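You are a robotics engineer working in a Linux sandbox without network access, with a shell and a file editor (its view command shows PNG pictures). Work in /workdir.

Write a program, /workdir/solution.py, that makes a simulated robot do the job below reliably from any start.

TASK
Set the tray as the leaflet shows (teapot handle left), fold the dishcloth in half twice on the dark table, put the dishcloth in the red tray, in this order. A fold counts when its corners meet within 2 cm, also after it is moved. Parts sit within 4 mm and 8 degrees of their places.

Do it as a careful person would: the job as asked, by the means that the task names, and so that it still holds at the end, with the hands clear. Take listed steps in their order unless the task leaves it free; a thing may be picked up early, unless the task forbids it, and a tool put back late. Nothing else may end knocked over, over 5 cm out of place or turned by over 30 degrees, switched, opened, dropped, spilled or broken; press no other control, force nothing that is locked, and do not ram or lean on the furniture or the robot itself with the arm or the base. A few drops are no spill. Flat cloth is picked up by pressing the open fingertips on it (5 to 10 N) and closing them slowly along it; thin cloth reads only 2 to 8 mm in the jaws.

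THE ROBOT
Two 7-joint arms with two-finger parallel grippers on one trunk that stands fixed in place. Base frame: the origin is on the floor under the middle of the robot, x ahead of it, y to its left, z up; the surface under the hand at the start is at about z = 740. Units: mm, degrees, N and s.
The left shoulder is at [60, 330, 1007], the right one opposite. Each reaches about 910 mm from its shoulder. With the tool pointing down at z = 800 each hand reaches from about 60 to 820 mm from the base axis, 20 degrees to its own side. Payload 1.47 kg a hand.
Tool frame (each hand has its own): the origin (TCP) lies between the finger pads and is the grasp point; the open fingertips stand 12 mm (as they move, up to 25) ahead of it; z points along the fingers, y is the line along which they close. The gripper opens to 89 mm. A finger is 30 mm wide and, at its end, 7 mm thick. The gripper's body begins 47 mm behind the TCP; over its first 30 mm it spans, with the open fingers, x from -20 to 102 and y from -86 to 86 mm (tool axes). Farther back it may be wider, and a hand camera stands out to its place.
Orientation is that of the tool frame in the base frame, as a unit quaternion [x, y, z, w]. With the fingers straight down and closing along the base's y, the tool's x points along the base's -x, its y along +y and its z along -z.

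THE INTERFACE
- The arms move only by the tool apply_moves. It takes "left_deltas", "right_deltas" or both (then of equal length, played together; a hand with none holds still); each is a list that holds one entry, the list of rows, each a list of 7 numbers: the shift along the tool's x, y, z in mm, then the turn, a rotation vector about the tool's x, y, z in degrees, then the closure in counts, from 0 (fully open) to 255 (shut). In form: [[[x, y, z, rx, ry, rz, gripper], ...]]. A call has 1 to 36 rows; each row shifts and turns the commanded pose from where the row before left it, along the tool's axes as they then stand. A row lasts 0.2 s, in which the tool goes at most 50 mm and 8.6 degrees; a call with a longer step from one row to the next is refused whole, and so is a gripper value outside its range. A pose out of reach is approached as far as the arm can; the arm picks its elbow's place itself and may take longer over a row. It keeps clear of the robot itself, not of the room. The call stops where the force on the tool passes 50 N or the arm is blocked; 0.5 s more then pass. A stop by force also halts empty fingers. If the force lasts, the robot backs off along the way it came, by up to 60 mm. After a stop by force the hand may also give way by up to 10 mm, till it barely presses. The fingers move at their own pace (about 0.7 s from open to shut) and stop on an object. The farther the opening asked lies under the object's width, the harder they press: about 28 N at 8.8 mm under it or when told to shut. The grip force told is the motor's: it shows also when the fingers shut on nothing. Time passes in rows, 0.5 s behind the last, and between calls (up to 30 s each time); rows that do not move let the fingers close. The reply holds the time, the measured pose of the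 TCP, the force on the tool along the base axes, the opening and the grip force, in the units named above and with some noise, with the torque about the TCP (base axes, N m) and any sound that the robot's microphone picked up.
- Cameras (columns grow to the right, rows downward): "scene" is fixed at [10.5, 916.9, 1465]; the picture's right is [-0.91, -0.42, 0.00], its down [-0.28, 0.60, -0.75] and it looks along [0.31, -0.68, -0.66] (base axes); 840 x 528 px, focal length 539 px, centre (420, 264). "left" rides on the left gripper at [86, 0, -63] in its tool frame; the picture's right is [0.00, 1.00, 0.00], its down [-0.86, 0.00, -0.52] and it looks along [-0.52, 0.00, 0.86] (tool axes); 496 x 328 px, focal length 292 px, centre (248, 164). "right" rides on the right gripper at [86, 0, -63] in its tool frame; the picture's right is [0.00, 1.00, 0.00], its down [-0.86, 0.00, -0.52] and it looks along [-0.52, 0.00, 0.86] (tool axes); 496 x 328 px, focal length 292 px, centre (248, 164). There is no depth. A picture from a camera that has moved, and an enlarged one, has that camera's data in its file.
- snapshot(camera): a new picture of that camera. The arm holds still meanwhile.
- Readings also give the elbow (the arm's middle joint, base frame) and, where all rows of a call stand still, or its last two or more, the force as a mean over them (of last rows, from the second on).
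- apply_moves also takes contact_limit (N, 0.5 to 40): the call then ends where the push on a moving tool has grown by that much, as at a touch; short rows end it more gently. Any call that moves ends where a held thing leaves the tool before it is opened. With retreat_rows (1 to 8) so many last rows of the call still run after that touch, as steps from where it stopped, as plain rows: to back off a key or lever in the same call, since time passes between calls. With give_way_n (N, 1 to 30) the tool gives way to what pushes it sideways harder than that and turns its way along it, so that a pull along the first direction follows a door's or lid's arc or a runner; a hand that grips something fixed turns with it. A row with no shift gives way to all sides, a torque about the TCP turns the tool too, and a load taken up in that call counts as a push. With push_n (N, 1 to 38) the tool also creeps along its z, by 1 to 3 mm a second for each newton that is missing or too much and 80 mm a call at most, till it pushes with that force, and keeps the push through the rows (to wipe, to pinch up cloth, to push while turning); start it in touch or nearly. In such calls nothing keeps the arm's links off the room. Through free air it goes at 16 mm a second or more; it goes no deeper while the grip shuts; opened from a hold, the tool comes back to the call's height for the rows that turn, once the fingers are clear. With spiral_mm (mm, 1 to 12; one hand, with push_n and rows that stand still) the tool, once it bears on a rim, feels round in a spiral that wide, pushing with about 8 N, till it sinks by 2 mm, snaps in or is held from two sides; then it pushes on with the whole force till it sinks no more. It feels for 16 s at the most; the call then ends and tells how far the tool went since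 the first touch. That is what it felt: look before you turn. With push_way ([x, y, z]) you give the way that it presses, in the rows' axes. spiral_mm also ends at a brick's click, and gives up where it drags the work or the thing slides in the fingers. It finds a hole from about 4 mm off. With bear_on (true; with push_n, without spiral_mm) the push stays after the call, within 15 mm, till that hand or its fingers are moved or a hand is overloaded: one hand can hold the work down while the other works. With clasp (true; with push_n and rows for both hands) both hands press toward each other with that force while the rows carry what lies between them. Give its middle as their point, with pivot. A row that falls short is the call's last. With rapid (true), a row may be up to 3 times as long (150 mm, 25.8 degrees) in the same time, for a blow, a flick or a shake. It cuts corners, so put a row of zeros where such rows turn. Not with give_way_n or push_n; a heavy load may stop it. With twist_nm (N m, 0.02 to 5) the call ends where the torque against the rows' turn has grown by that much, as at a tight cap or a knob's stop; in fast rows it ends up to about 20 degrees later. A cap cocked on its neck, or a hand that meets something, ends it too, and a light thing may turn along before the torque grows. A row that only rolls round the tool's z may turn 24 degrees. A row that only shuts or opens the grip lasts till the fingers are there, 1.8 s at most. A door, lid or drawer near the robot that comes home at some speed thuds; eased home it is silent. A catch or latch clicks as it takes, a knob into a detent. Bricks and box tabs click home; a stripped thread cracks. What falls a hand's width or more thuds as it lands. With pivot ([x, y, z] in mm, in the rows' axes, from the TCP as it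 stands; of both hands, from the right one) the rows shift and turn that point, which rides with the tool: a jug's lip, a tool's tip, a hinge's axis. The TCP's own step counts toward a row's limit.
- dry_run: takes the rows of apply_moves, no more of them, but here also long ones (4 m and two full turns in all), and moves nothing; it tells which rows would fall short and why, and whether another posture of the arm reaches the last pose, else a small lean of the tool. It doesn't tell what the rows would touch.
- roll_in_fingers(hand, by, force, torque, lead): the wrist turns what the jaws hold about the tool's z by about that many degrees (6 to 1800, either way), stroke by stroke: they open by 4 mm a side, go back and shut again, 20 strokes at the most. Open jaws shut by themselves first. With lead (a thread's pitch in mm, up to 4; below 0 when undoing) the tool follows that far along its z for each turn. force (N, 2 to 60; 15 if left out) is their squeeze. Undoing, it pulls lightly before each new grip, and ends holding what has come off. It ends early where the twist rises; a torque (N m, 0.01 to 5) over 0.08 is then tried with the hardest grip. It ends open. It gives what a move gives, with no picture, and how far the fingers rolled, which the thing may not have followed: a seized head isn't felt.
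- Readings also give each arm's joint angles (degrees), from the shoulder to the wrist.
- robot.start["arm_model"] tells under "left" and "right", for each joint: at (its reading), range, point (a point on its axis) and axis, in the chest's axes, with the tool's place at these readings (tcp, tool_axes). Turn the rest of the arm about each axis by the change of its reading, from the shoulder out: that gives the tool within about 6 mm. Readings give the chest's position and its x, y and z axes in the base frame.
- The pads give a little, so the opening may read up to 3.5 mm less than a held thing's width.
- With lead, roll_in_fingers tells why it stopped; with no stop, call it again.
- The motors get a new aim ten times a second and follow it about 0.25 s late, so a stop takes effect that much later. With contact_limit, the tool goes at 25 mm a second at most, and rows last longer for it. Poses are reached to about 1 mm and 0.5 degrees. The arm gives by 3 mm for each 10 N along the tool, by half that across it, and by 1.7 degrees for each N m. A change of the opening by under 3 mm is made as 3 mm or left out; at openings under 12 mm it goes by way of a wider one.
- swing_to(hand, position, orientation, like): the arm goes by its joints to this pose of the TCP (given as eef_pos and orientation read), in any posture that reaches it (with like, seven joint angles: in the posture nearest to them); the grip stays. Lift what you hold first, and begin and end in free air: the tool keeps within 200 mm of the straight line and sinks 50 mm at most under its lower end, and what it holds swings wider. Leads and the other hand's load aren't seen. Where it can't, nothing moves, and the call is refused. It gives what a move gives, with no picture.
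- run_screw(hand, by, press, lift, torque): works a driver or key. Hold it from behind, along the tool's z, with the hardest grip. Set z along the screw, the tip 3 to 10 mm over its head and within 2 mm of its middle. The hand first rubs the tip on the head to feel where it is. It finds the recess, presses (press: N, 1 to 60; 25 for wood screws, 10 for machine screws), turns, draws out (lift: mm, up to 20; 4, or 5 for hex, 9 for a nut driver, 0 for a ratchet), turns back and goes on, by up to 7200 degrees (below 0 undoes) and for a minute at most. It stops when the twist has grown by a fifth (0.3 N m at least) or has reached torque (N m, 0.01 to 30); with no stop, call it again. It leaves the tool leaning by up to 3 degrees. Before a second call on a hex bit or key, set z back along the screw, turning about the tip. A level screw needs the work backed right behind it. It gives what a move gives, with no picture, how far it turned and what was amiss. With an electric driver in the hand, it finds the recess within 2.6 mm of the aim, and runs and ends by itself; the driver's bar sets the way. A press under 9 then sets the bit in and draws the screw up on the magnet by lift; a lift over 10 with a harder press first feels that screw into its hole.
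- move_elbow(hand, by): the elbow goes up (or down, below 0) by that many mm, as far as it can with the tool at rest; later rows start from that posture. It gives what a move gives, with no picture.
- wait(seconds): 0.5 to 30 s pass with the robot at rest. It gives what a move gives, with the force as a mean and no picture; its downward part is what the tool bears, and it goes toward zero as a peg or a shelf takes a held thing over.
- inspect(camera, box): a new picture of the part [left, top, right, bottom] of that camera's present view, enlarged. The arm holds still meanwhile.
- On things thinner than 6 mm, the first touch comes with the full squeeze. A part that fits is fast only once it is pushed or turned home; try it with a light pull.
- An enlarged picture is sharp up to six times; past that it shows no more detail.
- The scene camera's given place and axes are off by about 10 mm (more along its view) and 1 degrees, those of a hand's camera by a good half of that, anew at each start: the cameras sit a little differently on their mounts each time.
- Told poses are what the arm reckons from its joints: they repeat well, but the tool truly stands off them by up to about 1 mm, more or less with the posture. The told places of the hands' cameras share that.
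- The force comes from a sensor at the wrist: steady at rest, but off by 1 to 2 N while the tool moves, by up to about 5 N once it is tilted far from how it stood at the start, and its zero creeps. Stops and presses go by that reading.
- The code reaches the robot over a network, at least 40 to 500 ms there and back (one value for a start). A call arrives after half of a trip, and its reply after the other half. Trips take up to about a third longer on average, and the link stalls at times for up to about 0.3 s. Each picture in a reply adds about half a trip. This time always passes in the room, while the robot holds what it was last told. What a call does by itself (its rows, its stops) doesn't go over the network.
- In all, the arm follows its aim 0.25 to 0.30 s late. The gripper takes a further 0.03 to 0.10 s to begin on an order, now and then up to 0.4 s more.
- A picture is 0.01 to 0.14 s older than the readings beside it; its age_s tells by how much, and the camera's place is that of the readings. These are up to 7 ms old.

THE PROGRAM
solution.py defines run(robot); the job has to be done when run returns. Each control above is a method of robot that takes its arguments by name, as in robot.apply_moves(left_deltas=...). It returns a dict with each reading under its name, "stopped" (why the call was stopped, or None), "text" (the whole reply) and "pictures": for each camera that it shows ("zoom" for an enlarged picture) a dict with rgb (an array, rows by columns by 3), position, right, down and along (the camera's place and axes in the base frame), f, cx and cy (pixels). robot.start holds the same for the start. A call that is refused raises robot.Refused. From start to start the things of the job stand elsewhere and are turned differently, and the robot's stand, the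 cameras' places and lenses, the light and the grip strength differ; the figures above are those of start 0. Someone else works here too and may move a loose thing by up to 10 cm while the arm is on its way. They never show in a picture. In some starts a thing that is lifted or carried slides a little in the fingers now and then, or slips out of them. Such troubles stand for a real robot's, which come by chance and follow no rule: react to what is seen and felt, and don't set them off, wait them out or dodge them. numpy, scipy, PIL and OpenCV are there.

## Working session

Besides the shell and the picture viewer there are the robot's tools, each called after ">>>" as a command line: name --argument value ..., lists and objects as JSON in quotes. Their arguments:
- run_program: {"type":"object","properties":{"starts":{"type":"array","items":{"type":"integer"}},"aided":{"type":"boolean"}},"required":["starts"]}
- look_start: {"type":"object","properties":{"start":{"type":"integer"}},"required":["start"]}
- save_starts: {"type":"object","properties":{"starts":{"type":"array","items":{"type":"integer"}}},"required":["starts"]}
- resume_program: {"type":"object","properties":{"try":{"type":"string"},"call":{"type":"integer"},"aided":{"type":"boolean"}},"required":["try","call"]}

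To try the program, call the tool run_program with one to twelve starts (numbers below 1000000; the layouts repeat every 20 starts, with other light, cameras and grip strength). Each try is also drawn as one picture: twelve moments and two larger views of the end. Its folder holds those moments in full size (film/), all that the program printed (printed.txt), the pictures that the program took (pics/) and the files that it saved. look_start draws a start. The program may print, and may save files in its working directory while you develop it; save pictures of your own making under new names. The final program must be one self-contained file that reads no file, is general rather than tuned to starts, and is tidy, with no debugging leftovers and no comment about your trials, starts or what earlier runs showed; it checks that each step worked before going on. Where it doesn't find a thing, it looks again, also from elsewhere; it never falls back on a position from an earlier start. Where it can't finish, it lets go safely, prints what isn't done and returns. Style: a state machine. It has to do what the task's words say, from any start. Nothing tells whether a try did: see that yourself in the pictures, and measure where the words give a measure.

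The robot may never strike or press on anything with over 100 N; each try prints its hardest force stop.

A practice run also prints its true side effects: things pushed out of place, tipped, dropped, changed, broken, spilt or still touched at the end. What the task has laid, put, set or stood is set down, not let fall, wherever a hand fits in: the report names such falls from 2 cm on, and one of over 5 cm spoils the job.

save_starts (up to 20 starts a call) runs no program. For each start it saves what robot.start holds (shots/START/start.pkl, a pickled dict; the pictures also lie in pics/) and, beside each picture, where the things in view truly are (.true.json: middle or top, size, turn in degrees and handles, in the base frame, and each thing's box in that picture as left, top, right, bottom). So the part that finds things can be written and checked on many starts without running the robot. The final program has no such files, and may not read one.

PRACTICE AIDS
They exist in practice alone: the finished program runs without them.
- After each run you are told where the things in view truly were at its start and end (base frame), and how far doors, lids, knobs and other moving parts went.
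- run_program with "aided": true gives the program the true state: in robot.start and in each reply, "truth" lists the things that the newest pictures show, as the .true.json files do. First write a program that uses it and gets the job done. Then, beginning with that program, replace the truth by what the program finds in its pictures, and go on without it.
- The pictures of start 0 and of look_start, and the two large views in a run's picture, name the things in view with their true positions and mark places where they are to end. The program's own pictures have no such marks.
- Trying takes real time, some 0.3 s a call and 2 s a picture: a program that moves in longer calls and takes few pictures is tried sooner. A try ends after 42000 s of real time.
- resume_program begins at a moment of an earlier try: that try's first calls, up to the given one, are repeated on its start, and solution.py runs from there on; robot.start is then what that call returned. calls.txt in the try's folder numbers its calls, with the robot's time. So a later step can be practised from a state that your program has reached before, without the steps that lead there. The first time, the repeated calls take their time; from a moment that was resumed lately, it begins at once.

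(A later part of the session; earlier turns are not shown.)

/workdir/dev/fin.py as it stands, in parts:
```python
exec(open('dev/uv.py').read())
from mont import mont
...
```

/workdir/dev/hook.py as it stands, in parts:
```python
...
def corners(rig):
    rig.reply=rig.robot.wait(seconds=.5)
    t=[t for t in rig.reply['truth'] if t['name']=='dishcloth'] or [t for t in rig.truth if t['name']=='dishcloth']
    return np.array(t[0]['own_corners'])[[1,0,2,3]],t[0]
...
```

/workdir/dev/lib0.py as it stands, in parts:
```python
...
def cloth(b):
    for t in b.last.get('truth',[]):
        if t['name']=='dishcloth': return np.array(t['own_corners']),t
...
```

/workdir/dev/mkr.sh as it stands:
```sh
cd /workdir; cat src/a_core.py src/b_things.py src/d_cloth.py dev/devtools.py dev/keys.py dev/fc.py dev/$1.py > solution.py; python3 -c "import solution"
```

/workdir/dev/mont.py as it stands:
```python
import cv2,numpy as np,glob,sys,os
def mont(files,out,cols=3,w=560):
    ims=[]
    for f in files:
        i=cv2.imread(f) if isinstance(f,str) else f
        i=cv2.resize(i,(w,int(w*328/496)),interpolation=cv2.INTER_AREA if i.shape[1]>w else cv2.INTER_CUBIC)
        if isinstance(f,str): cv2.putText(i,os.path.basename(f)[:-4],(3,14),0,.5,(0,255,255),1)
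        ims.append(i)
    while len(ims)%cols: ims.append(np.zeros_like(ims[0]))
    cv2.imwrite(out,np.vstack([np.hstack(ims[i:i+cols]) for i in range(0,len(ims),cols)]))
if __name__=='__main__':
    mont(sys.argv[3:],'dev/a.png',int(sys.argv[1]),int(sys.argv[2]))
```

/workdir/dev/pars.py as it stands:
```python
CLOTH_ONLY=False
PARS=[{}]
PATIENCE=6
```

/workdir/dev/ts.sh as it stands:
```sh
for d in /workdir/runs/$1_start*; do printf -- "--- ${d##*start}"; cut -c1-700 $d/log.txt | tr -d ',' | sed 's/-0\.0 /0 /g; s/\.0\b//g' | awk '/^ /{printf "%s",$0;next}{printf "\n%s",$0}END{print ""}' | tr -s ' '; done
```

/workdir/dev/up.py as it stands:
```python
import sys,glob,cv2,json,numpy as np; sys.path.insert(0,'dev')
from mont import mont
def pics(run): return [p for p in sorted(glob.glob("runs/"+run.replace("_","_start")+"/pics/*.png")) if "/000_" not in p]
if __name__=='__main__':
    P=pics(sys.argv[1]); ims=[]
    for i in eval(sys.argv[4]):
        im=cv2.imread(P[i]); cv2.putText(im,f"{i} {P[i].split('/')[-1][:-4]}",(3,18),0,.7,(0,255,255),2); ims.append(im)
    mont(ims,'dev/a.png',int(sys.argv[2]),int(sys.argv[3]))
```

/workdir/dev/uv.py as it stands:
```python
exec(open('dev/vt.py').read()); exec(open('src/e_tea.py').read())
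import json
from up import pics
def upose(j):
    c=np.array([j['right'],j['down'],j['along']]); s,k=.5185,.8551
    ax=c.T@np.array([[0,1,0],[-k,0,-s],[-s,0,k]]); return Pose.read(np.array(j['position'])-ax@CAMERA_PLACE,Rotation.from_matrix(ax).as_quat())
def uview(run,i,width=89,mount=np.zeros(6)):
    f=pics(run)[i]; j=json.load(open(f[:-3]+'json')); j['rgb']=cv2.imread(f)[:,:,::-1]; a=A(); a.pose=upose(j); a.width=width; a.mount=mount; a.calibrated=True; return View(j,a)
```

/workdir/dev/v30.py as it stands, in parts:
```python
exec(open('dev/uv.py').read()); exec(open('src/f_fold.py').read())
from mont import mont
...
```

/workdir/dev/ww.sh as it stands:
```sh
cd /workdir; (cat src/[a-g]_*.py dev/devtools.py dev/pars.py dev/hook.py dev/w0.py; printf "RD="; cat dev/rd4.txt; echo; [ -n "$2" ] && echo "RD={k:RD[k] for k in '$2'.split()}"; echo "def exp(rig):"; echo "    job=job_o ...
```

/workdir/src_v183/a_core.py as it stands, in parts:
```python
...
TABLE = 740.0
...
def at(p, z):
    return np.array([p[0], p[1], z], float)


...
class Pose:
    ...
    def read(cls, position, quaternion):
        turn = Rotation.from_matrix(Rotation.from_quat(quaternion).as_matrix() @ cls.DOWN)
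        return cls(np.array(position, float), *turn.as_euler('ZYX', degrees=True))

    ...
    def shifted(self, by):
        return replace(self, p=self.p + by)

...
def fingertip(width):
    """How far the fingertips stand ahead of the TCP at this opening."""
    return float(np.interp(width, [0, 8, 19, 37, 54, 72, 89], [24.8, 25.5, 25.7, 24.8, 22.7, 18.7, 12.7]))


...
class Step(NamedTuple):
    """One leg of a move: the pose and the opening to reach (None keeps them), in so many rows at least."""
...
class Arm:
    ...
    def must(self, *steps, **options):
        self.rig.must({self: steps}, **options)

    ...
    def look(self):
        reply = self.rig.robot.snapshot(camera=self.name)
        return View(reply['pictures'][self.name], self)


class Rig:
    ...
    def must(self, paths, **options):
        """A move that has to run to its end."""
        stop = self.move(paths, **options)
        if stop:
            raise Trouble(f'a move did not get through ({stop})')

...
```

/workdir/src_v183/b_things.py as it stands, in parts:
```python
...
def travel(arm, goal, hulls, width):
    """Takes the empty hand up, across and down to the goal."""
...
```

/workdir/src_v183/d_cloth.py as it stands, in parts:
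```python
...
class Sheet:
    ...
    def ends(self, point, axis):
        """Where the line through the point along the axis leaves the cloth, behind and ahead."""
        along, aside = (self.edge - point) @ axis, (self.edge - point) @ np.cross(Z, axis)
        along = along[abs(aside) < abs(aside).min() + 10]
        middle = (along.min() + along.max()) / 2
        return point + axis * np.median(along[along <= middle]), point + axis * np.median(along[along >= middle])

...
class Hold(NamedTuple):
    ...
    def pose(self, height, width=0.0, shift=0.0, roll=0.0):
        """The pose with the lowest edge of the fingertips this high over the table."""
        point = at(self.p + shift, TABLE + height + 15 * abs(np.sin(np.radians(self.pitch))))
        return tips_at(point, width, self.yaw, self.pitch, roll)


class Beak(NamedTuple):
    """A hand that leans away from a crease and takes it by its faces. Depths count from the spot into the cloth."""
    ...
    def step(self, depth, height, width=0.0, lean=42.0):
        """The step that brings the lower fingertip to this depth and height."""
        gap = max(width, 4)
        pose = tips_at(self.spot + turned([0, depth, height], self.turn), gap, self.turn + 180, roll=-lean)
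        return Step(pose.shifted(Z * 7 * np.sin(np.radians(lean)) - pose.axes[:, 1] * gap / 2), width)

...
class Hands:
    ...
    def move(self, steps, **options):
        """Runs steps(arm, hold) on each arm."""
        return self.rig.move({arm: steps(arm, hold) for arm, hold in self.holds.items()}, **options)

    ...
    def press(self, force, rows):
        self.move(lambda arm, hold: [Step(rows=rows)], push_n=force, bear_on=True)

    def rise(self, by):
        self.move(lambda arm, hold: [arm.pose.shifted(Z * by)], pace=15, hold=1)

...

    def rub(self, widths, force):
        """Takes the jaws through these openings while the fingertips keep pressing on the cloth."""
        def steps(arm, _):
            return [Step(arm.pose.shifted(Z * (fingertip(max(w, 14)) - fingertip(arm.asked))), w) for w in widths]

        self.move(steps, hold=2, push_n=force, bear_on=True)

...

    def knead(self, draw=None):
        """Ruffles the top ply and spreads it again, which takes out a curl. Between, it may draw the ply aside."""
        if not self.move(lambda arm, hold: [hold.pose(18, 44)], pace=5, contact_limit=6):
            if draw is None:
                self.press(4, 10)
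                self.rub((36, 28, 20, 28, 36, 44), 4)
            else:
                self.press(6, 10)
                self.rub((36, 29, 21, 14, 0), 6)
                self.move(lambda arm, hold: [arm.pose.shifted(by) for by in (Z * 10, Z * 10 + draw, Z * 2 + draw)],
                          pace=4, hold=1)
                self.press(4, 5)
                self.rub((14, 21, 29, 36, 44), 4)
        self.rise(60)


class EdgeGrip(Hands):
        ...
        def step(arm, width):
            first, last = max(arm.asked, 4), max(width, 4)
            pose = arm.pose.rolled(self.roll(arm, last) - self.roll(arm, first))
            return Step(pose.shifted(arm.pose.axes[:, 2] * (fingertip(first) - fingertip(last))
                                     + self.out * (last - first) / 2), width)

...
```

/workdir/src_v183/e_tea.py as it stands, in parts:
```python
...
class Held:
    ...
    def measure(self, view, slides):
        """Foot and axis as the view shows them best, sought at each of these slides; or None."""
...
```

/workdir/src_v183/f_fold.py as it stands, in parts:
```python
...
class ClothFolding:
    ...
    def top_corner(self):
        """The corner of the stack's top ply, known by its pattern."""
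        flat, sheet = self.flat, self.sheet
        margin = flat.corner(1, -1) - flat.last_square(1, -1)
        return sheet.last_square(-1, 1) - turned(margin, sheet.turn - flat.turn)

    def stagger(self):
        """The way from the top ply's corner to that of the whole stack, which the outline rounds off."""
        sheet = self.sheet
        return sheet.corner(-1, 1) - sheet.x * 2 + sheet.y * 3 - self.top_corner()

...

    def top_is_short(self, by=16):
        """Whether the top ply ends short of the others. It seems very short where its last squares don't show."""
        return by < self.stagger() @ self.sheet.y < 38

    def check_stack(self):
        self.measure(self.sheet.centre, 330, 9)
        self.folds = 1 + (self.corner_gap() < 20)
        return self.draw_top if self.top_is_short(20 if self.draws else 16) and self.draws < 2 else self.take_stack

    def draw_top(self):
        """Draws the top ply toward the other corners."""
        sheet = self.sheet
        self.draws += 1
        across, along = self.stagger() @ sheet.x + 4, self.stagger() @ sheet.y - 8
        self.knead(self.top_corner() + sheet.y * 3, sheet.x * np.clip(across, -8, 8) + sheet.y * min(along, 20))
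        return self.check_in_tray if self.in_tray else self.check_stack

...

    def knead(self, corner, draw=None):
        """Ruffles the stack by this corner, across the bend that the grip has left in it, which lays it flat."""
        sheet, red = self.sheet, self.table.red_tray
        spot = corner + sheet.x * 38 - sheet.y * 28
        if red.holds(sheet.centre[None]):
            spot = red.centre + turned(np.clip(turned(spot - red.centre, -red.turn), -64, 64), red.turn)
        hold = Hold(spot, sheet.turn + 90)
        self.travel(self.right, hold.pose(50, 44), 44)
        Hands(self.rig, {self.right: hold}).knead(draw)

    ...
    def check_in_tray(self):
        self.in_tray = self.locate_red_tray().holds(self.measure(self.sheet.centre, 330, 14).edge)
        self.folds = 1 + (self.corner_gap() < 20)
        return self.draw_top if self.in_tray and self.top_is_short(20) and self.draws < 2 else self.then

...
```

```bash
cd /workdir && cat dev/sub.py && python3 - <<'E'
import sys; sys.path.insert(0,'dev')
def rp(f,a,b):
    s=open(f).read(); assert s.count(a)==1,(a,s.count(a)); open(f,'w').write(s.replace(a,b))
f='src/d_cloth.py'
rp(f,'''    def rub(self, widths, force):
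        """Takes the jaws through these openings while the fingertips keep pressing on the cloth."""
        def steps(arm, _):
            return [Step(arm.pose.shifted(Z * (fingertip(max(w, 14)) - fingertip(arm.asked))), w) for w in widths]
''','''    def rub(self, widths, force, drift=0.0):
        """Takes the jaws through these openings while the fingertips keep pressing on the cloth and drift aside."""
        def steps(arm, _):
            return [Step(arm.pose.shifted(Z * (fingertip(max(w, 14)) - fingertip(arm.asked))
                                          + drift * done / len(widths)), w) for done, w in enumerate(widths, 1)]
''')
s=open(f).read(); a=s.index("    def knead(self, draw=None):"); b=s.index("        self.rise(60)\n",a)
s=s[:a]+'''    def knead(self, drift=0.0):
        """Ruffles the top ply and spreads it again, which takes out a curl.

        The top ply goes along with all of the drift, the lower ones with about two thirds of it.
        """
        if not self.move(lambda arm, hold: [hold.pose(18, 44)], pace=5, contact_limit=6):
            self.press(4, 10)
            self.rub((36, 28, 20, 28, 36, 44), 4, drift)
'''+s[b:]
open(f,'w').write(s)
f='src/f_fold.py'
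rp(f,'''    def top_is_short(self, by=16):''','''    def top_is_short(self, by=15):''')
rp(f,'''self.top_is_short(20 if self.draws else 16) and''','''self.top_is_short(18 if self.draws else 15) and''')
rp(f,'''        """Draws the top ply toward the other corners."""''','''        """Works the top ply toward the other corners."""''')
rp(f,'''        across, along = self.stagger() @ sheet.x + 4, self.stagger() @ sheet.y - 8
        self.knead(self.top_corner() + sheet.y * 3, sheet.x * np.clip(across, -8, 8) + sheet.y * min(along, 20))
''','''        across = np.clip(2 * (self.stagger() @ sheet.x + 6), -8, 12)
        self.knead(self.top_corner() + sheet.y * 3, sheet.x * across + sheet.y * 15)
''')
rp(f,"def knead(self, corner, draw=None):","def knead(self, corner, drift=0.0):")
rp(f,".knead(draw)",".knead(drift)")
rp(f,"self.in_tray and self.top_is_short(20)","self.in_tray and self.top_is_short(17)")
E
sh dev/ww.sh "go(job.check_stack)" "183_262 184_1300 184_1322 184_1325 184_1328 183_245 184_1312"
```

```text
def sub(f,a,b):
    f='/workdir/src/'+f; s=open(f).read(); assert s.count(a)==1,(f,a,s.count(a)); open(f,'w').write(s.replace(a,b))
def between(f,a,b,new):
    f='/workdir/src/'+f; s=open(f).read(); i=s.index(a); j=s.index(b,i); open(f,'w').write(s[:i]+new+s[j:])
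```

>>> resume_program --try "184_start1325" --call 279 --aided true

```text
start 1325: the program ran to its end; ended at 615 s after 41 calls; force stops 0; side effects: none; picture: runs/213_start1325/film.png
truly, at the start (base frame, mm): clay teapot middle [386.0, 216.0, 772.0], turned -7.0 degrees; tea strainer middle [338.0, 55.0, 758.0], turned 78.0 degrees; teapot lid middle [352.0, -30.0, 756.0], turned 93.0 degrees; green tea caddy middle [577.0, -61.0, 775.0], turned 97.0 degrees; caddy lid middle [438.0, 27.0, 750.0], turned 71.0 degrees; tasting cup middle [504.0, 313.0, 765.0], turned 44.0 degrees; tasting cup middle [345.0, 348.0, 765.0], turned 137.0 degrees; tasting cup middle [607.0, 304.0, 765.0], turned -170.0 degrees; tasting cup middle [635.0, 379.0, 765.0], turned -80.0 degrees; dishcloth middle [478.0, -239.0, 741.0], its own corners [[303.0, -96.0, 741.0], [302.0, -369.0, 741.0], [645.0, -376.0, 741.0], [646.0, -103.0, 742.0]], 100% lying open; dark table top [630.0, -100.0, 740.0], turned -90.0 degrees; towel basket top [500.0, -500.0, 745.0], turned -90.0 degrees; bamboo tea tray middle [585.0, 125.0, 748.0], turned -90.0 degrees
truly, at the end (base frame, mm): clay teapot middle [632.0, 171.0, 780.0], turned 179.0 degrees; tea strainer middle [620.0, 145.0, 796.0], turned 98.0 degrees; teapot lid middle [621.0, 145.0, 823.0], turned 122.0 degrees; green tea caddy middle [625.0, 37.0, 783.0], turned 98.0 degrees; caddy lid middle [626.0, 37.0, 814.0], turned 71.0 degrees; tasting cup middle [533.0, 93.0, 773.0], turned -52.0 degrees; tasting cup middle [533.0, 222.0, 773.0], turned -133.0 degrees; tasting cup middle [533.0, 30.0, 773.0], turned 109.0 degrees; tasting cup middle [533.0, 157.0, 773.0], turned -130.0 degrees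; dishcloth middle [501.0, -493.0, 749.0], its own corners [[414.0, -426.0, 748.0], [423.0, -427.0, 754.0], [421.0, -440.0, 754.0], [424.0, -431.0, 746.0]], 28% lying open; dark table top [630.0, -100.0, 740.0], turned -90.0 degrees; towel basket top [500.0, -500.0, 745.0], turned -90.0 degrees; red tray middle [500.0, -500.0, 755.0], turned -90.0 degrees; bamboo tea tray middle [585.0, 125.0, 748.0], turned -90.0 degrees
```

>>> resume_program --try "184_start1322" --call 320 --aided true

```text
start 1322: the program ran to its end; ended at 798 s after 83 calls; force stops 0; side effects: none; picture: runs/214_start1322/film.png
truly, at the start (base frame, mm): clay teapot middle [375.0, 211.0, 772.0], turned -2.0 degrees; tea strainer middle [344.0, 62.0, 758.0], turned 84.0 degrees; teapot lid middle [353.0, -33.0, 756.0], turned 116.0 degrees; green tea caddy middle [441.0, 55.0, 775.0], turned 96.0 degrees; caddy lid middle [507.0, -53.0, 750.0], turned 87.0 degrees; tasting cup middle [590.0, 319.0, 765.0], turned 133.0 degrees; tasting cup middle [591.0, 432.0, 765.0], turned -9.0 degrees; tasting cup middle [502.0, 367.0, 765.0], turned 27.0 degrees; tasting cup middle [339.0, 375.0, 765.0], turned -117.0 degrees; dishcloth middle [491.0, -248.0, 741.0], its own corners [[317.0, -104.0, 741.0], [314.0, -377.0, 741.0], [657.0, -386.0, 741.0], [660.0, -112.0, 742.0]], 100% lying open; dark table top [630.0, -100.0, 740.0], turned -90.0 degrees; towel basket top [500.0, -500.0, 745.0], turned -90.0 degrees; bamboo tea tray middle [585.0, 125.0, 748.0], turned -90.0 degrees; red tray middle [500.0, -500.0, 755.0], turned -90.0 degrees; tea tray leaflet middle [826.0, 163.0, 873.0], turned -94.0 degrees
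truly, at the end (base frame, mm): clay teapot middle [632.0, 172.0, 780.0], turned 180.0 degrees; teapot lid middle [621.0, 144.0, 823.0], turned -179.0 degrees; green tea caddy middle [626.0, 38.0, 783.0], turned 96.0 degrees; caddy lid middle [627.0, 38.0, 814.0], turned 138.0 degrees; tasting cup middle [534.0, 29.0, 773.0], turned 102.0 degrees; tasting cup middle [533.0, 158.0, 773.0], turned -69.0 degrees; tasting cup middle [533.0, 93.0, 773.0], turned -73.0 degrees; tasting cup middle [532.0, 221.0, 773.0], turned -37.0 degrees; dishcloth middle [510.0, -498.0, 750.0], its own corners [[424.0, -436.0, 747.0], [443.0, -416.0, 751.0], [441.0, -428.0, 753.0], [434.0, -431.0, 746.0]], 28% lying open; dark table top [630.0, -100.0, 740.0], turned -90.0 degrees; towel basket top [500.0, -500.0, 745.0], turned -90.0 degrees; red tray middle [500.0, -500.0, 755.0], turned -90.0 degrees; bamboo tea tray middle [585.0, 125.0, 748.0], turned -90.0 degrees
```

>>> resume_program --try "183_start262" --call 264 --aided true

```text
start 262: the program ran to its end; ended at 679 s after 53 calls; force stops 0; side effects: none; picture: runs/215_start262/film.png
truly, at the start (base frame, mm): clay teapot middle [375.0, 211.0, 772.0], turned -2.0 degrees; tea strainer middle [344.0, 62.0, 758.0], turned 84.0 degrees; teapot lid middle [353.0, -33.0, 756.0], turned 116.0 degrees; green tea caddy middle [441.0, 55.0, 775.0], turned 96.0 degrees; caddy lid middle [507.0, -53.0, 750.0], turned 87.0 degrees; tasting cup middle [590.0, 319.0, 765.0], turned 133.0 degrees; tasting cup middle [591.0, 432.0, 765.0], turned -9.0 degrees; tasting cup middle [502.0, 367.0, 765.0], turned 27.0 degrees; tasting cup middle [339.0, 375.0, 765.0], turned -117.0 degrees; dishcloth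 middle [491.0, -248.0, 741.0], its own corners [[317.0, -104.0, 741.0], [314.0, -377.0, 741.0], [657.0, -386.0, 741.0], [660.0, -112.0, 742.0]], 100% lying open; dark table top [630.0, -100.0, 740.0], turned -90.0 degrees; towel basket top [500.0, -500.0, 745.0], turned -90.0 degrees; bamboo tea tray middle [585.0, 125.0, 748.0], turned -90.0 degrees; tea tray leaflet middle [826.0, 163.0, 873.0], turned -94.0 degrees; red tray middle [500.0, -500.0, 755.0], turned -90.0 degrees
truly, at the end (base frame, mm): clay teapot middle [632.0, 171.0, 780.0], turned 179.0 degrees; teapot lid middle [620.0, 145.0, 823.0], turned -174.0 degrees; green tea caddy middle [626.0, 37.0, 783.0], turned 77.0 degrees; caddy lid middle [626.0, 37.0, 814.0], turned 138.0 degrees; tasting cup middle [533.0, 29.0, 773.0], turned 102.0 degrees; tasting cup middle [532.0, 157.0, 773.0], turned -70.0 degrees; tasting cup middle [533.0, 94.0, 773.0], turned -73.0 degrees; tasting cup middle [533.0, 220.0, 773.0], turned -37.0 degrees; dishcloth middle [499.0, -505.0, 751.0], its own corners [[414.0, -439.0, 748.0], [429.0, -453.0, 749.0], [426.0, -445.0, 752.0], [423.0, -441.0, 746.0]], 26% lying open; dark table top [630.0, -100.0, 740.0], turned -90.0 degrees; towel basket top [500.0, -500.0, 745.0], turned -90.0 degrees; red tray middle [500.0, -500.0, 755.0], turned -90.0 degrees; bamboo tea tray middle [585.0, 125.0, 748.0], turned -90.0 degrees
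```

>>> resume_program --try "184_start1300" --call 269 --aided true

```text
start 1300: the program ran to its end; ended at 544 s after 40 calls; force stops 0; side effects: none; picture: runs/216_start1300/film.png
truly, at the start (base frame, mm): clay teapot middle [306.0, 307.0, 772.0], turned 4.0 degrees; tea strainer middle [249.0, 138.0, 758.0], turned 90.0 degrees; teapot lid middle [247.0, 55.0, 756.0], turned 78.0 degrees; green tea caddy middle [328.0, 167.0, 775.0], turned 87.0 degrees; caddy lid middle [338.0, 66.0, 750.0], turned 70.0 degrees; tasting cup middle [541.0, 436.0, 765.0], turned 134.0 degrees; tasting cup middle [256.0, 472.0, 765.0], turned -59.0 degrees; tasting cup middle [371.0, 447.0, 765.0], turned 74.0 degrees; tasting cup middle [432.0, 537.0, 765.0], turned -119.0 degrees; dishcloth middle [378.0, -134.0, 741.0], its own corners [[205.0, 13.0, 741.0], [200.0, -261.0, 741.0], [543.0, -273.0, 741.0], [548.0, 1.0, 742.0]], 100% lying open; dark table top [530.0, 0.0, 740.0], turned -90.0 degrees; towel basket top [400.0, -400.0, 745.0], turned -90.0 degrees; bamboo tea tray middle [485.0, 225.0, 748.0], turned -90.0 degrees; tea tray leaflet middle [755.0, 148.0, 873.0], turned -90.0 degrees
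truly, at the end (base frame, mm): clay teapot middle [532.0, 271.0, 780.0], turned 178.0 degrees; tea strainer middle [518.0, 245.0, 796.0], turned 97.0 degrees; teapot lid middle [518.0, 245.0, 823.0], turned 138.0 degrees; green tea caddy middle [526.0, 137.0, 783.0], turned 77.0 degrees; caddy lid middle [526.0, 137.0, 814.0], turned 81.0 degrees; tasting cup middle [433.0, 194.0, 773.0], turned 14.0 degrees; tasting cup middle [434.0, 256.0, 773.0], turned 31.0 degrees; tasting cup middle [434.0, 130.0, 773.0], turned 24.0 degrees; tasting cup middle [433.0, 320.0, 773.0], turned -60.0 degrees; dishcloth middle [399.0, -404.0, 749.0], its own corners [[315.0, -333.0, 748.0], [317.0, -337.0, 754.0], [321.0, -346.0, 755.0], [325.0, -339.0, 746.0]], 28% lying open; dark table top [530.0, 0.0, 740.0], turned -90.0 degrees; towel basket top [400.0, -400.0, 745.0], turned -90.0 degrees; red tray middle [400.0, -400.0, 755.0], turned -90.0 degrees; bamboo tea tray middle [485.0, 225.0, 748.0], turned -90.0 degrees; tea tray leaflet middle [755.0, 148.0, 873.0], turned -90.0 degrees
```

>>> resume_program --try "183_start245" --call 277 --aided true

```text
start 245: the program ran to its end; ended at 701 s after 51 calls; force stops 0; side effects: none; picture: runs/217_start245/film.png
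truly, at the start (base frame, mm): clay teapot middle [386.0, 216.0, 772.0], turned -7.0 degrees; tea strainer middle [338.0, 55.0, 758.0], turned 78.0 degrees; teapot lid middle [352.0, -30.0, 756.0], turned 93.0 degrees; green tea caddy middle [577.0, -61.0, 775.0], turned 97.0 degrees; caddy lid middle [438.0, 27.0, 750.0], turned 71.0 degrees; tasting cup middle [504.0, 313.0, 765.0], turned 44.0 degrees; tasting cup middle [345.0, 348.0, 765.0], turned 137.0 degrees; tasting cup middle [607.0, 304.0, 765.0], turned -170.0 degrees; tasting cup middle [635.0, 379.0, 765.0], turned -80.0 degrees; dishcloth middle [478.0, -239.0, 741.0], its own corners [[303.0, -96.0, 741.0], [302.0, -369.0, 741.0], [645.0, -376.0, 741.0], [646.0, -103.0, 742.0]], 100% lying open; dark table top [630.0, -100.0, 740.0], turned -90.0 degrees; towel basket top [500.0, -500.0, 745.0], turned -90.0 degrees; bamboo tea tray middle [585.0, 125.0, 748.0], turned -90.0 degrees; red tray middle [500.0, -500.0, 755.0], turned -90.0 degrees
truly, at the end (base frame, mm): clay teapot middle [632.0, 172.0, 780.0], turned 179.0 degrees; teapot lid middle [619.0, 145.0, 823.0], turned 122.0 degrees; green tea caddy middle [625.0, 36.0, 783.0], turned 97.0 degrees; caddy lid middle [625.0, 36.0, 814.0], turned 71.0 degrees; tasting cup middle [532.0, 93.0, 773.0], turned -56.0 degrees; tasting cup middle [534.0, 221.0, 773.0], turned -133.0 degrees; tasting cup middle [533.0, 29.0, 773.0], turned 110.0 degrees; tasting cup middle [532.0, 157.0, 773.0], turned -130.0 degrees; dishcloth middle [512.0, -494.0, 749.0], its own corners [[432.0, -421.0, 748.0], [433.0, -423.0, 753.0], [435.0, -433.0, 754.0], [441.0, -428.0, 746.0]], 27% lying open; dark table top [630.0, -100.0, 740.0], turned -90.0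 degrees; towel basket top [500.0, -500.0, 745.0], turned -90.0 degrees; red tray middle [500.0, -500.0, 755.0], turned -90.0 degrees; bamboo tea tray middle [585.0, 125.0, 748.0], turned -90.0 degrees
```

>>> resume_program --try "184_start1312" --call 305 --aided true

```text
start 1312: the program ran to its end; ended at 684 s after 60 calls; force stops 0; side effects: none; picture: runs/218_start1312/film.png
truly, at the start (base frame, mm): clay teapot middle [309.0, 373.0, 772.0], turned -1.0 degrees; tea strainer middle [246.0, 188.0, 758.0], turned 69.0 degrees; teapot lid middle [267.0, 101.0, 756.0], turned 89.0 degrees; green tea caddy middle [342.0, 191.0, 775.0], turned 100.0 degrees; caddy lid middle [350.0, 109.0, 750.0], turned 85.0 degrees; tasting cup middle [265.0, 505.0, 765.0], turned 41.0 degrees; tasting cup middle [435.0, 468.0, 765.0], turned 103.0 degrees; tasting cup middle [454.0, 573.0, 765.0], turned -117.0 degrees; tasting cup middle [639.0, 484.0, 765.0], turned 52.0 degrees; dishcloth middle [370.0, -80.0, 741.0], its own corners [[199.0, 68.0, 741.0], [191.0, -205.0, 741.0], [533.0, -221.0, 741.0], [541.0, 53.0, 742.0]], 100% lying open; dark table top [530.0, 50.0, 740.0], turned -90.0 degrees; towel basket top [400.0, -350.0, 745.0], turned -90.0 degrees; bamboo tea tray middle [485.0, 275.0, 748.0], turned -90.0 degrees; tea tray leaflet middle [752.0, 202.0, 873.0], turned -87.0 degrees
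truly, at the end (base frame, mm): clay teapot middle [531.0, 322.0, 780.0], turned -179.0 degrees; teapot lid middle [521.0, 297.0, 823.0], turned 173.0 degrees; green tea caddy middle [526.0, 188.0, 783.0], turned 72.0 degrees; caddy lid middle [526.0, 188.0, 814.0], turned 77.0 degrees; tasting cup middle [433.0, 180.0, 773.0], turned 62.0 degrees; tasting cup middle [434.0, 308.0, 773.0], turned -17.0 degrees; tasting cup middle [433.0, 371.0, 773.0], turned 52.0 degrees; dishcloth middle [423.0, -330.0, 750.0], its own corners [[352.0, -256.0, 747.0], [358.0, -256.0, 769.0], [344.0, -281.0, 752.0], [361.0, -256.0, 746.0]], 28% lying open; dark table top [530.0, 50.0, 740.0], turned -90.0 degrees; towel basket top [400.0, -350.0, 745.0], turned -90.0 degrees; red tray middle [400.0, -350.0, 755.0], turned -90.0 degrees; bamboo tea tray middle [485.0, 275.0, 748.0], turned -90.0 degrees; tea tray leaflet middle [752.0, 202.0, 873.0], turned -87.0 degrees
```

```bash
cd /workdir && for r in 213 214 215 216 217 218; do sh dev/ts.sh $r; done
```

```text
--- 1325
STACK 4 7 8|2 -8 8|11 -3 -1 max 15 15 sz 173 143 st 0 17 gap 18
STACK(2 9) 5 9 8|5 -3 7|11 -4 -1 max 16 14 sz 174 144 st 0 17 gap 18 bw 3.6 laid 7 -2 8|8 -14 6|10 -5 -2
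_TRAY(1 0) 9 -1 6|7 -14 6|10 -5 -2 max 16 15 sz 170 139 st -7 15 gap 17
--- 1322
STACK 3 8 6|9 -9 3|11 -2 -2 max 18 18 sz 176 147 st -5 19 gap 20
STACK(2 10) 6 12 5|10 -5 4|11 -4 -2 max 18 17 sz 177 150 st -5 19 gap 20
STACK(3 9) 8 13 5|10 0 4|10 -5 -2 max 19 18 sz 177 149 st -4 16 gap 17 THIN 2.4
TROUBLE take_stack the fingers did not get all plies of the folded dishcloth 673 pic 6 44 34 [176.8 149.2]
STACK(3 7) 13 14 6|13 2 5|11 -3 -2 max 20 19 sz 177 146 st -2 15 gap 16 THIN 2.4
TROUBLE take_stack the fingers did not get all plies of the folded dishcloth 702 pic 9 44 34 [176.8 146.2]
STACK(5 10) 13 14 5|12 2 4|10 -4 -2 max 19 19 sz 177 147 st -1 16 gap 16 bw 2.7 laid 16 21 8|15 7 8|11 7 -1
_TRAY(2 1) 20 20 6|17 7 6|11 6 -1 max 28 28 sz 178 145 st 3 17 gap 18
_TRAY(12 14) 19 20 4|17 8 6|10 5 -1 max 27 27 sz 181 146 st 1 14 gap 15
--- 262
STACK -3 -11 2|-2 -20 9|10 -7 -2 max 22 20 sz 175 144 st 3 17 gap 18
STACK(7 9) 2 -8 2|6 -14 4|9 -7 -2 max 15 15 sz 174 147 st -4 13 gap 15 THIN 2.3
TROUBLE take_stack the fingers did not get all plies of the folded dishcloth 602 pic 5 44.1 33.6 [174.3 146.6]
STACK(0 6) 4 -10 2|7 -13 5|9 -6 -2 max 15 14 sz 172 144 st -5 14 gap 15 bw 2.7 laid 10 -13 1|11 -6 4|9 -1 -2
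_TRAY(0 1) 15 -14 1|12 -6 4|9 -2 -2 max 20 20 sz 173 135 st -10 6 gap 15
--- 1300
STACK 2 -3 8|7 -14 5|10 -4 -2 max 16 15 sz 176 141 st -5 16 gap 17
STACK(3 11) 2 -2 7|8 -11 5|10 -4 -2 max 14 13 sz 176 141 st -6 13 gap 15 bw 3.6 laid 5 -4 8|7 -15 9|9 -6 -2
_TRAY(1 0) 2 -4 6|6 -13 7|10 -6 -2 max 15 14 sz 172 139 st -4 13 gap 14
--- 245
STACK -5 -4 6|-6 -16 8|10 -4 -2 max 22 20 sz 180 143 st -1 16 gap 16
STACK(5 11) -2 -1 3|-2 -12 5|9 -6 -2 max 14 12 sz 180 143 st -1 14 gap 15 bw 3.6 laid -1 -5 5|-1 -19 9|9 -6 -2
_TRAY(6 1) 0 -5 5|0 -18 7|9 -6 -2 max 19 18 sz 172 141 st 0 18 gap 18
_TRAY(8 10) 1 -2 5|3 -12 6|9 -7 -2 max 13 12 sz 176 142 st -3 15 gap 16
--- 1312
STACK 2 -4 8|8 -13 6|7 -6 -2 max 16 15 sz 173 142 st -7 16 gap 18
STACK(1 9) 2 -4 7|5 -11 7|8 -7 -2 max 13 12 sz 174 141 st -4 13 gap 14 bw 4.3 laid 2 -4 7|-7 -40 6|8 -6 -2
_TRAY(2 1) 2 -4 4|-7 -39 6|8 -7 -2 max 40 39 sz 176 151 st 6 35 gap 36
_TRAY(19 15) 2 -4 3|-13 -39 3|7 -8 -2 max 41 41 sz 178 150 st 13 32 gap 35
_TRAY(9 1) 6 0 22|-8 -25 5|9 0 -1 max 33 30 sz 171 143 st 9 22 gap 24
```

```bash
cd /workdir && ls runs/218_start1312/pics/*.png | wc -l; python3 dev/up.py 218_1312 4 440 "[1,2,4,5,6,8,10,12]"
```

```text
14
```

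View /workdir/dev/a.png

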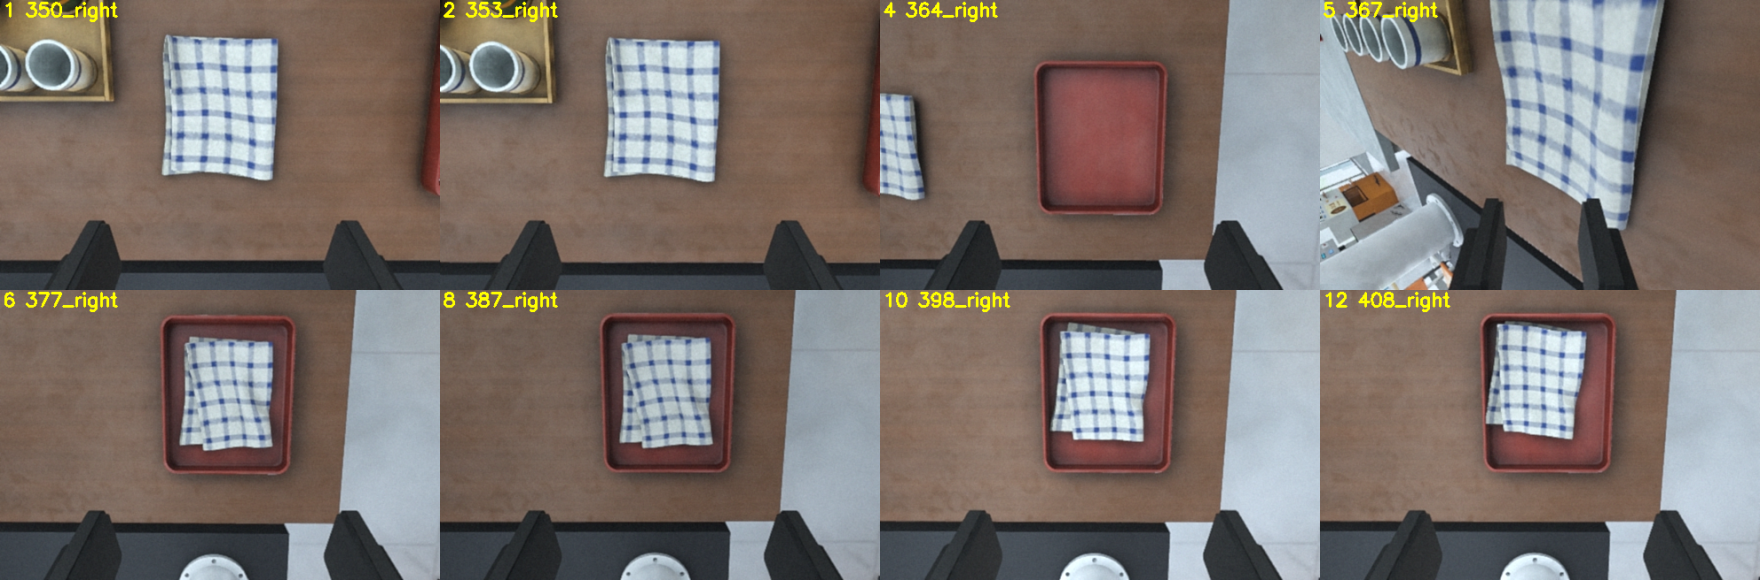

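```bash
cd /workdir && sed -n '303,335p' runs/218_start1312/calls.txt | tr '\n' ';'; cat >> dev/w0.py <<'E'
def slow(job,lean=42):
    s,R,rig=job.measure(job.sheet.centre,330,9),job.right,job.rig
    b=Beak(R,at(s.ends(s.centre,s.y)[0],TABLE),s.turn); job.travel(R,b.step(-14,80,34).pose,34); bite=10/np.sin(np.radians(lean))
    def n(t): rep(rig,' '+t); log(' w',R.width); R.look(t)
    R.must(b.step(-14,6,34,lean),pace=15,hold=2); R.move(b.step(-14,-6,34,lean),pace=1,contact_limit=3)
    level=R.pose.p[2]-b.step(-14,0,34,lean).pose.p[2]+0.8; log('level',level); n('down')
    R.move(b.step(-14,level,34,lean),b.step(5,level,bite,lean),pace=3,hold=1); n('half')
    R.move(b.step(5+bite,level,0,lean),pace=3,hold=3); n('shut'); R.move(b.step(20,20),pace=12,hold=2); n('up')
E
python3 - <<'E'
D=eval(open('/workdir/dev/rd4.txt').read()); print(D['184_1312']['times'][-12:])
E
```

```text
303 549.9 s apply_moves;304 553.6 s apply_moves;305 553.8 s snapshot;306 555.0 s wait;307 555.1 s snapshot;308 556.4 s wait;309 558.9 s apply_moves;310 559.0 s snapshot;311 560.4 s wait;312 564.1 s apply_moves;313 566.2 s apply_moves;314 568.9 s apply_moves;315 571.2 s apply_moves;316 572.9 s apply_moves;317 576.6 s apply_moves;318 576.7 s snapshot;319 578.1 s wait;320 581.8 s apply_moves;321 582.0 s snapshot;322 586.3 s apply_moves;323 586.5 s snapshot;324 588.8 s apply_moves;325 591.2 s apply_moves;326 594.5 s apply_moves;327 596.0 s apply_moves;328 603.5 s apply_moves;329 605.5 s apply_moves;330 609.5 s apply_moves;331 610.6 s wait;332 614.3 s apply_moves;333 614.4 s snapshot;334 617.6 s apply_moves;335 617.7 s snapshot;[582.6, 601.6, 605.7, 610.2, 631.1, 650.2, 654.4, 658.8, 684.9, 688.2, 706.1, 709.3]
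```

```bash
cd /workdir && sh dev/ww.sh "rep(rig,'shut'); log(R.width); rig.robot.snapshot(camera='scene')" "184_1312"
```

```text
(no output)
```

>>> resume_program --try "218_start1312" --call 326 --aided true

```text
start 1312: the program ran to its end; ended at 598 s after 5 calls; force stops 0; side effects: tasting towel is still touched; picture: runs/219_start1312/film.png
truly, at the start (base frame, mm): clay teapot middle [309.0, 373.0, 772.0], turned -1.0 degrees; tea strainer middle [246.0, 188.0, 758.0], turned 69.0 degrees; teapot lid middle [267.0, 101.0, 756.0], turned 89.0 degrees; green tea caddy middle [342.0, 191.0, 775.0], turned 100.0 degrees; caddy lid middle [350.0, 109.0, 750.0], turned 85.0 degrees; tasting cup middle [265.0, 505.0, 765.0], turned 41.0 degrees; tasting cup middle [435.0, 468.0, 765.0], turned 103.0 degrees; tasting cup middle [454.0, 573.0, 765.0], turned -117.0 degrees; tasting cup middle [639.0, 484.0, 765.0], turned 52.0 degrees; dishcloth middle [370.0, -80.0, 741.0], its own corners [[199.0, 68.0, 741.0], [191.0, -205.0, 741.0], [533.0, -221.0, 741.0], [541.0, 53.0, 742.0]], 100% lying open; dark table top [530.0, 50.0, 740.0], turned -90.0 degrees; towel basket top [400.0, -350.0, 745.0], turned -90.0 degrees; bamboo tea tray middle [485.0, 275.0, 748.0], turned -90.0 degrees; tea tray leaflet middle [752.0, 202.0, 873.0], turned -87.0 degrees
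truly, at the end (base frame, mm): clay teapot middle [531.0, 322.0, 780.0], turned -179.0 degrees; tea strainer middle [520.0, 296.0, 796.0], turned 105.0 degrees; teapot lid middle [521.0, 297.0, 823.0], turned 173.0 degrees; green tea caddy middle [526.0, 188.0, 783.0], turned 72.0 degrees; caddy lid middle [526.0, 188.0, 814.0], turned 77.0 degrees; tasting cup middle [433.0, 244.0, 773.0], turned -100.0 degrees; tasting cup middle [433.0, 180.0, 773.0], turned 62.0 degrees; tasting cup middle [434.0, 308.0, 773.0], turned -17.0 degrees; tasting cup middle [433.0, 371.0, 773.0], turned 52.0 degrees; dishcloth middle [386.0, 31.0, 745.0], its own corners [[308.0, 108.0, 743.0], [310.0, 105.0, 750.0], [304.0, 80.0, 749.0], [316.0, 101.0, 741.0]], 27% lying open; dark table top [530.0, 50.0, 740.0], turned -90.0 degrees; towel basket top [400.0, -350.0, 745.0], turned -90.0 degrees; bamboo tea tray middle [485.0, 275.0, 748.0], turned -90.0 degrees; red tray middle [400.0, -350.0, 755.0], turned -90.0 degrees; tea tray leaflet middle [752.0, 202.0, 873.0], turned -87.0 degrees
```

```bash
cd /workdir && sh dev/ts.sh 219; sed -n '326,336p' runs/219_start1312/calls.txt | tr '\n' ';'; ls runs/219_start1312/pics; python3 dev/up.py 219_1312 2 600 "[0]"
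```

```text
--- 1312
shut 2 -3 7|-4 -28 6|8 -7 -2 max 28 28
4.3
326 594.5 s apply_moves;327 595.6 s wait;328 595.8 s snapshot;329 597.0 s wait;330 598.1 s wait;331 598.2 s snapshot;374_right.json
374_right.png
377_scene.json
377_scene.png
```

```bash
cd /workdir && sh dev/ww.sh "slow(job)" "184_1312"
```

```text
(no output)
```

>>> resume_program --try "218_start1312" --call 319 --aided true

```text
start 1312: the program ran to its end; ended at 603 s after 19 calls; force stops 0; side effects: tasting towel is still touched; picture: runs/220_start1312/film.png
truly, at the start (base frame, mm): clay teapot middle [309.0, 373.0, 772.0], turned -1.0 degrees; tea strainer middle [246.0, 188.0, 758.0], turned 69.0 degrees; teapot lid middle [267.0, 101.0, 756.0], turned 89.0 degrees; green tea caddy middle [342.0, 191.0, 775.0], turned 100.0 degrees; caddy lid middle [350.0, 109.0, 750.0], turned 85.0 degrees; tasting cup middle [265.0, 505.0, 765.0], turned 41.0 degrees; tasting cup middle [435.0, 468.0, 765.0], turned 103.0 degrees; tasting cup middle [454.0, 573.0, 765.0], turned -117.0 degrees; tasting cup middle [639.0, 484.0, 765.0], turned 52.0 degrees; dishcloth middle [370.0, -80.0, 741.0], its own corners [[199.0, 68.0, 741.0], [191.0, -205.0, 741.0], [533.0, -221.0, 741.0], [541.0, 53.0, 742.0]], 100% lying open; dark table top [530.0, 50.0, 740.0], turned -90.0 degrees; towel basket top [400.0, -350.0, 745.0], turned -90.0 degrees; bamboo tea tray middle [485.0, 275.0, 748.0], turned -90.0 degrees; tea tray leaflet middle [752.0, 202.0, 873.0], turned -87.0 degrees
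truly, at the end (base frame, mm): clay teapot middle [531.0, 322.0, 780.0], turned -179.0 degrees; tea strainer middle [520.0, 296.0, 796.0], turned 105.0 degrees; teapot lid middle [521.0, 297.0, 823.0], turned 173.0 degrees; green tea caddy middle [526.0, 188.0, 783.0], turned 72.0 degrees; caddy lid middle [526.0, 188.0, 814.0], turned 77.0 degrees; tasting cup middle [433.0, 244.0, 773.0], turned -100.0 degrees; tasting cup middle [433.0, 180.0, 773.0], turned 62.0 degrees; tasting cup middle [434.0, 308.0, 773.0], turned -17.0 degrees; tasting cup middle [433.0, 371.0, 773.0], turned 52.0 degrees; dishcloth middle [386.0, 25.0, 748.0], its own corners [[305.0, 98.0, 743.0], [307.0, 95.0, 750.0], [311.0, 87.0, 749.0], [313.0, 92.0, 741.0]], 26% lying open; dark table top [530.0, 50.0, 740.0], turned -90.0 degrees; bamboo tea tray middle [485.0, 275.0, 748.0], turned -90.0 degrees; red tray middle [400.0, -350.0, 755.0], turned -90.0 degrees; tea tray leaflet middle [752.0, 202.0, 873.0], turned -87.0 degrees
```

```bash
cd /workdir && sh dev/ww.sh "slow(job)" "183_262"
```

```text
(no output)
```

>>> resume_program --try "183_start262" --call 264 --aided true

```text
start 262: the program ran to its end; ended at 578 s after 19 calls; force stops 0; side effects: tasting towel is still touched; picture: runs/221_start262/film.png
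truly, at the start (base frame, mm): clay teapot middle [375.0, 211.0, 772.0], turned -2.0 degrees; tea strainer middle [344.0, 62.0, 758.0], turned 84.0 degrees; teapot lid middle [353.0, -33.0, 756.0], turned 116.0 degrees; green tea caddy middle [441.0, 55.0, 775.0], turned 96.0 degrees; caddy lid middle [507.0, -53.0, 750.0], turned 87.0 degrees; tasting cup middle [590.0, 319.0, 765.0], turned 133.0 degrees; tasting cup middle [591.0, 432.0, 765.0], turned -9.0 degrees; tasting cup middle [502.0, 367.0, 765.0], turned 27.0 degrees; tasting cup middle [339.0, 375.0, 765.0], turned -117.0 degrees; dishcloth middle [491.0, -248.0, 741.0], its own corners [[317.0, -104.0, 741.0], [314.0, -377.0, 741.0], [657.0, -386.0, 741.0], [660.0, -112.0, 742.0]], 100% lying open; dark table top [630.0, -100.0, 740.0], turned -90.0 degrees; towel basket top [500.0, -500.0, 745.0], turned -90.0 degrees; bamboo tea tray middle [585.0, 125.0, 748.0], turned -90.0 degrees; tea tray leaflet middle [826.0, 163.0, 873.0], turned -94.0 degrees; red tray middle [500.0, -500.0, 755.0], turned -90.0 degrees
truly, at the end (base frame, mm): clay teapot middle [632.0, 171.0, 780.0], turned 179.0 degrees; teapot lid middle [620.0, 145.0, 823.0], turned -174.0 degrees; green tea caddy middle [626.0, 37.0, 783.0], turned 77.0 degrees; caddy lid middle [626.0, 37.0, 814.0], turned 138.0 degrees; tasting cup middle [533.0, 29.0, 773.0], turned 102.0 degrees; tasting cup middle [532.0, 157.0, 773.0], turned -70.0 degrees; tasting cup middle [533.0, 94.0, 773.0], turned -73.0 degrees; tasting cup middle [533.0, 220.0, 773.0], turned -37.0 degrees; dishcloth middle [416.0, -77.0, 750.0], its own corners [[343.0, 3.0, 743.0], [349.0, -5.0, 746.0], [344.0, -16.0, 748.0], [353.0, -3.0, 741.0]], 26% lying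 open; dark table top [630.0, -100.0, 740.0], turned -90.0 degrees; bamboo tea tray middle [585.0, 125.0, 748.0], turned -90.0 degrees; red tray middle [500.0, -500.0, 755.0], turned -90.0 degrees
```

```bash
cd /workdir && sh dev/ts.sh 220; sh dev/ts.sh 221; cat > dev/bk.py <<'E'
exec(open('dev/uv.py').read())
from mont import mont
ims=[]
for r in sys.argv[1:]:
    for p in [p for p in pics(r) if 'right' in p][-4:]:
        im=cv2.resize(cv2.imread(p)[140:310,130:340],(420,340),interpolation=cv2.INTER_CUBIC); cv2.putText(im,r,(3,18),0,.7,(0,255,255),2); ims.append(im)
mont(ims,'dev/a.png',4,420)
E
python3 dev/bk.py 220_1312 221_262 219_1312
```

```text
--- 1312
level 0.2 down 2 -4 7|5 -11 7|8 -7 -2 w 33.9 half(0 0) 2 -3 7|6 -11 6|8 -6 -2 w 14.8 shut(0 8) 2 -3 7|6 -11 6|8 -6 -2 w 4.3 up(0 -2) 2 -3 7|6 -11 6|8 -6 -2 w 4.3
--- 262
level 0.3 down -3 -11 2|-2 -20 9|10 -7 -2 w 34 half(0 0) -3 -10 2|-2 -20 9|10 -7 -2 w 15.1 shut(1 2) 3 -10 2|1 -21 6|10 -6 -2 w 3.1 up(1 -1) 6 -8 3|1 -19 5|10 -6 -2 w 2.3
```

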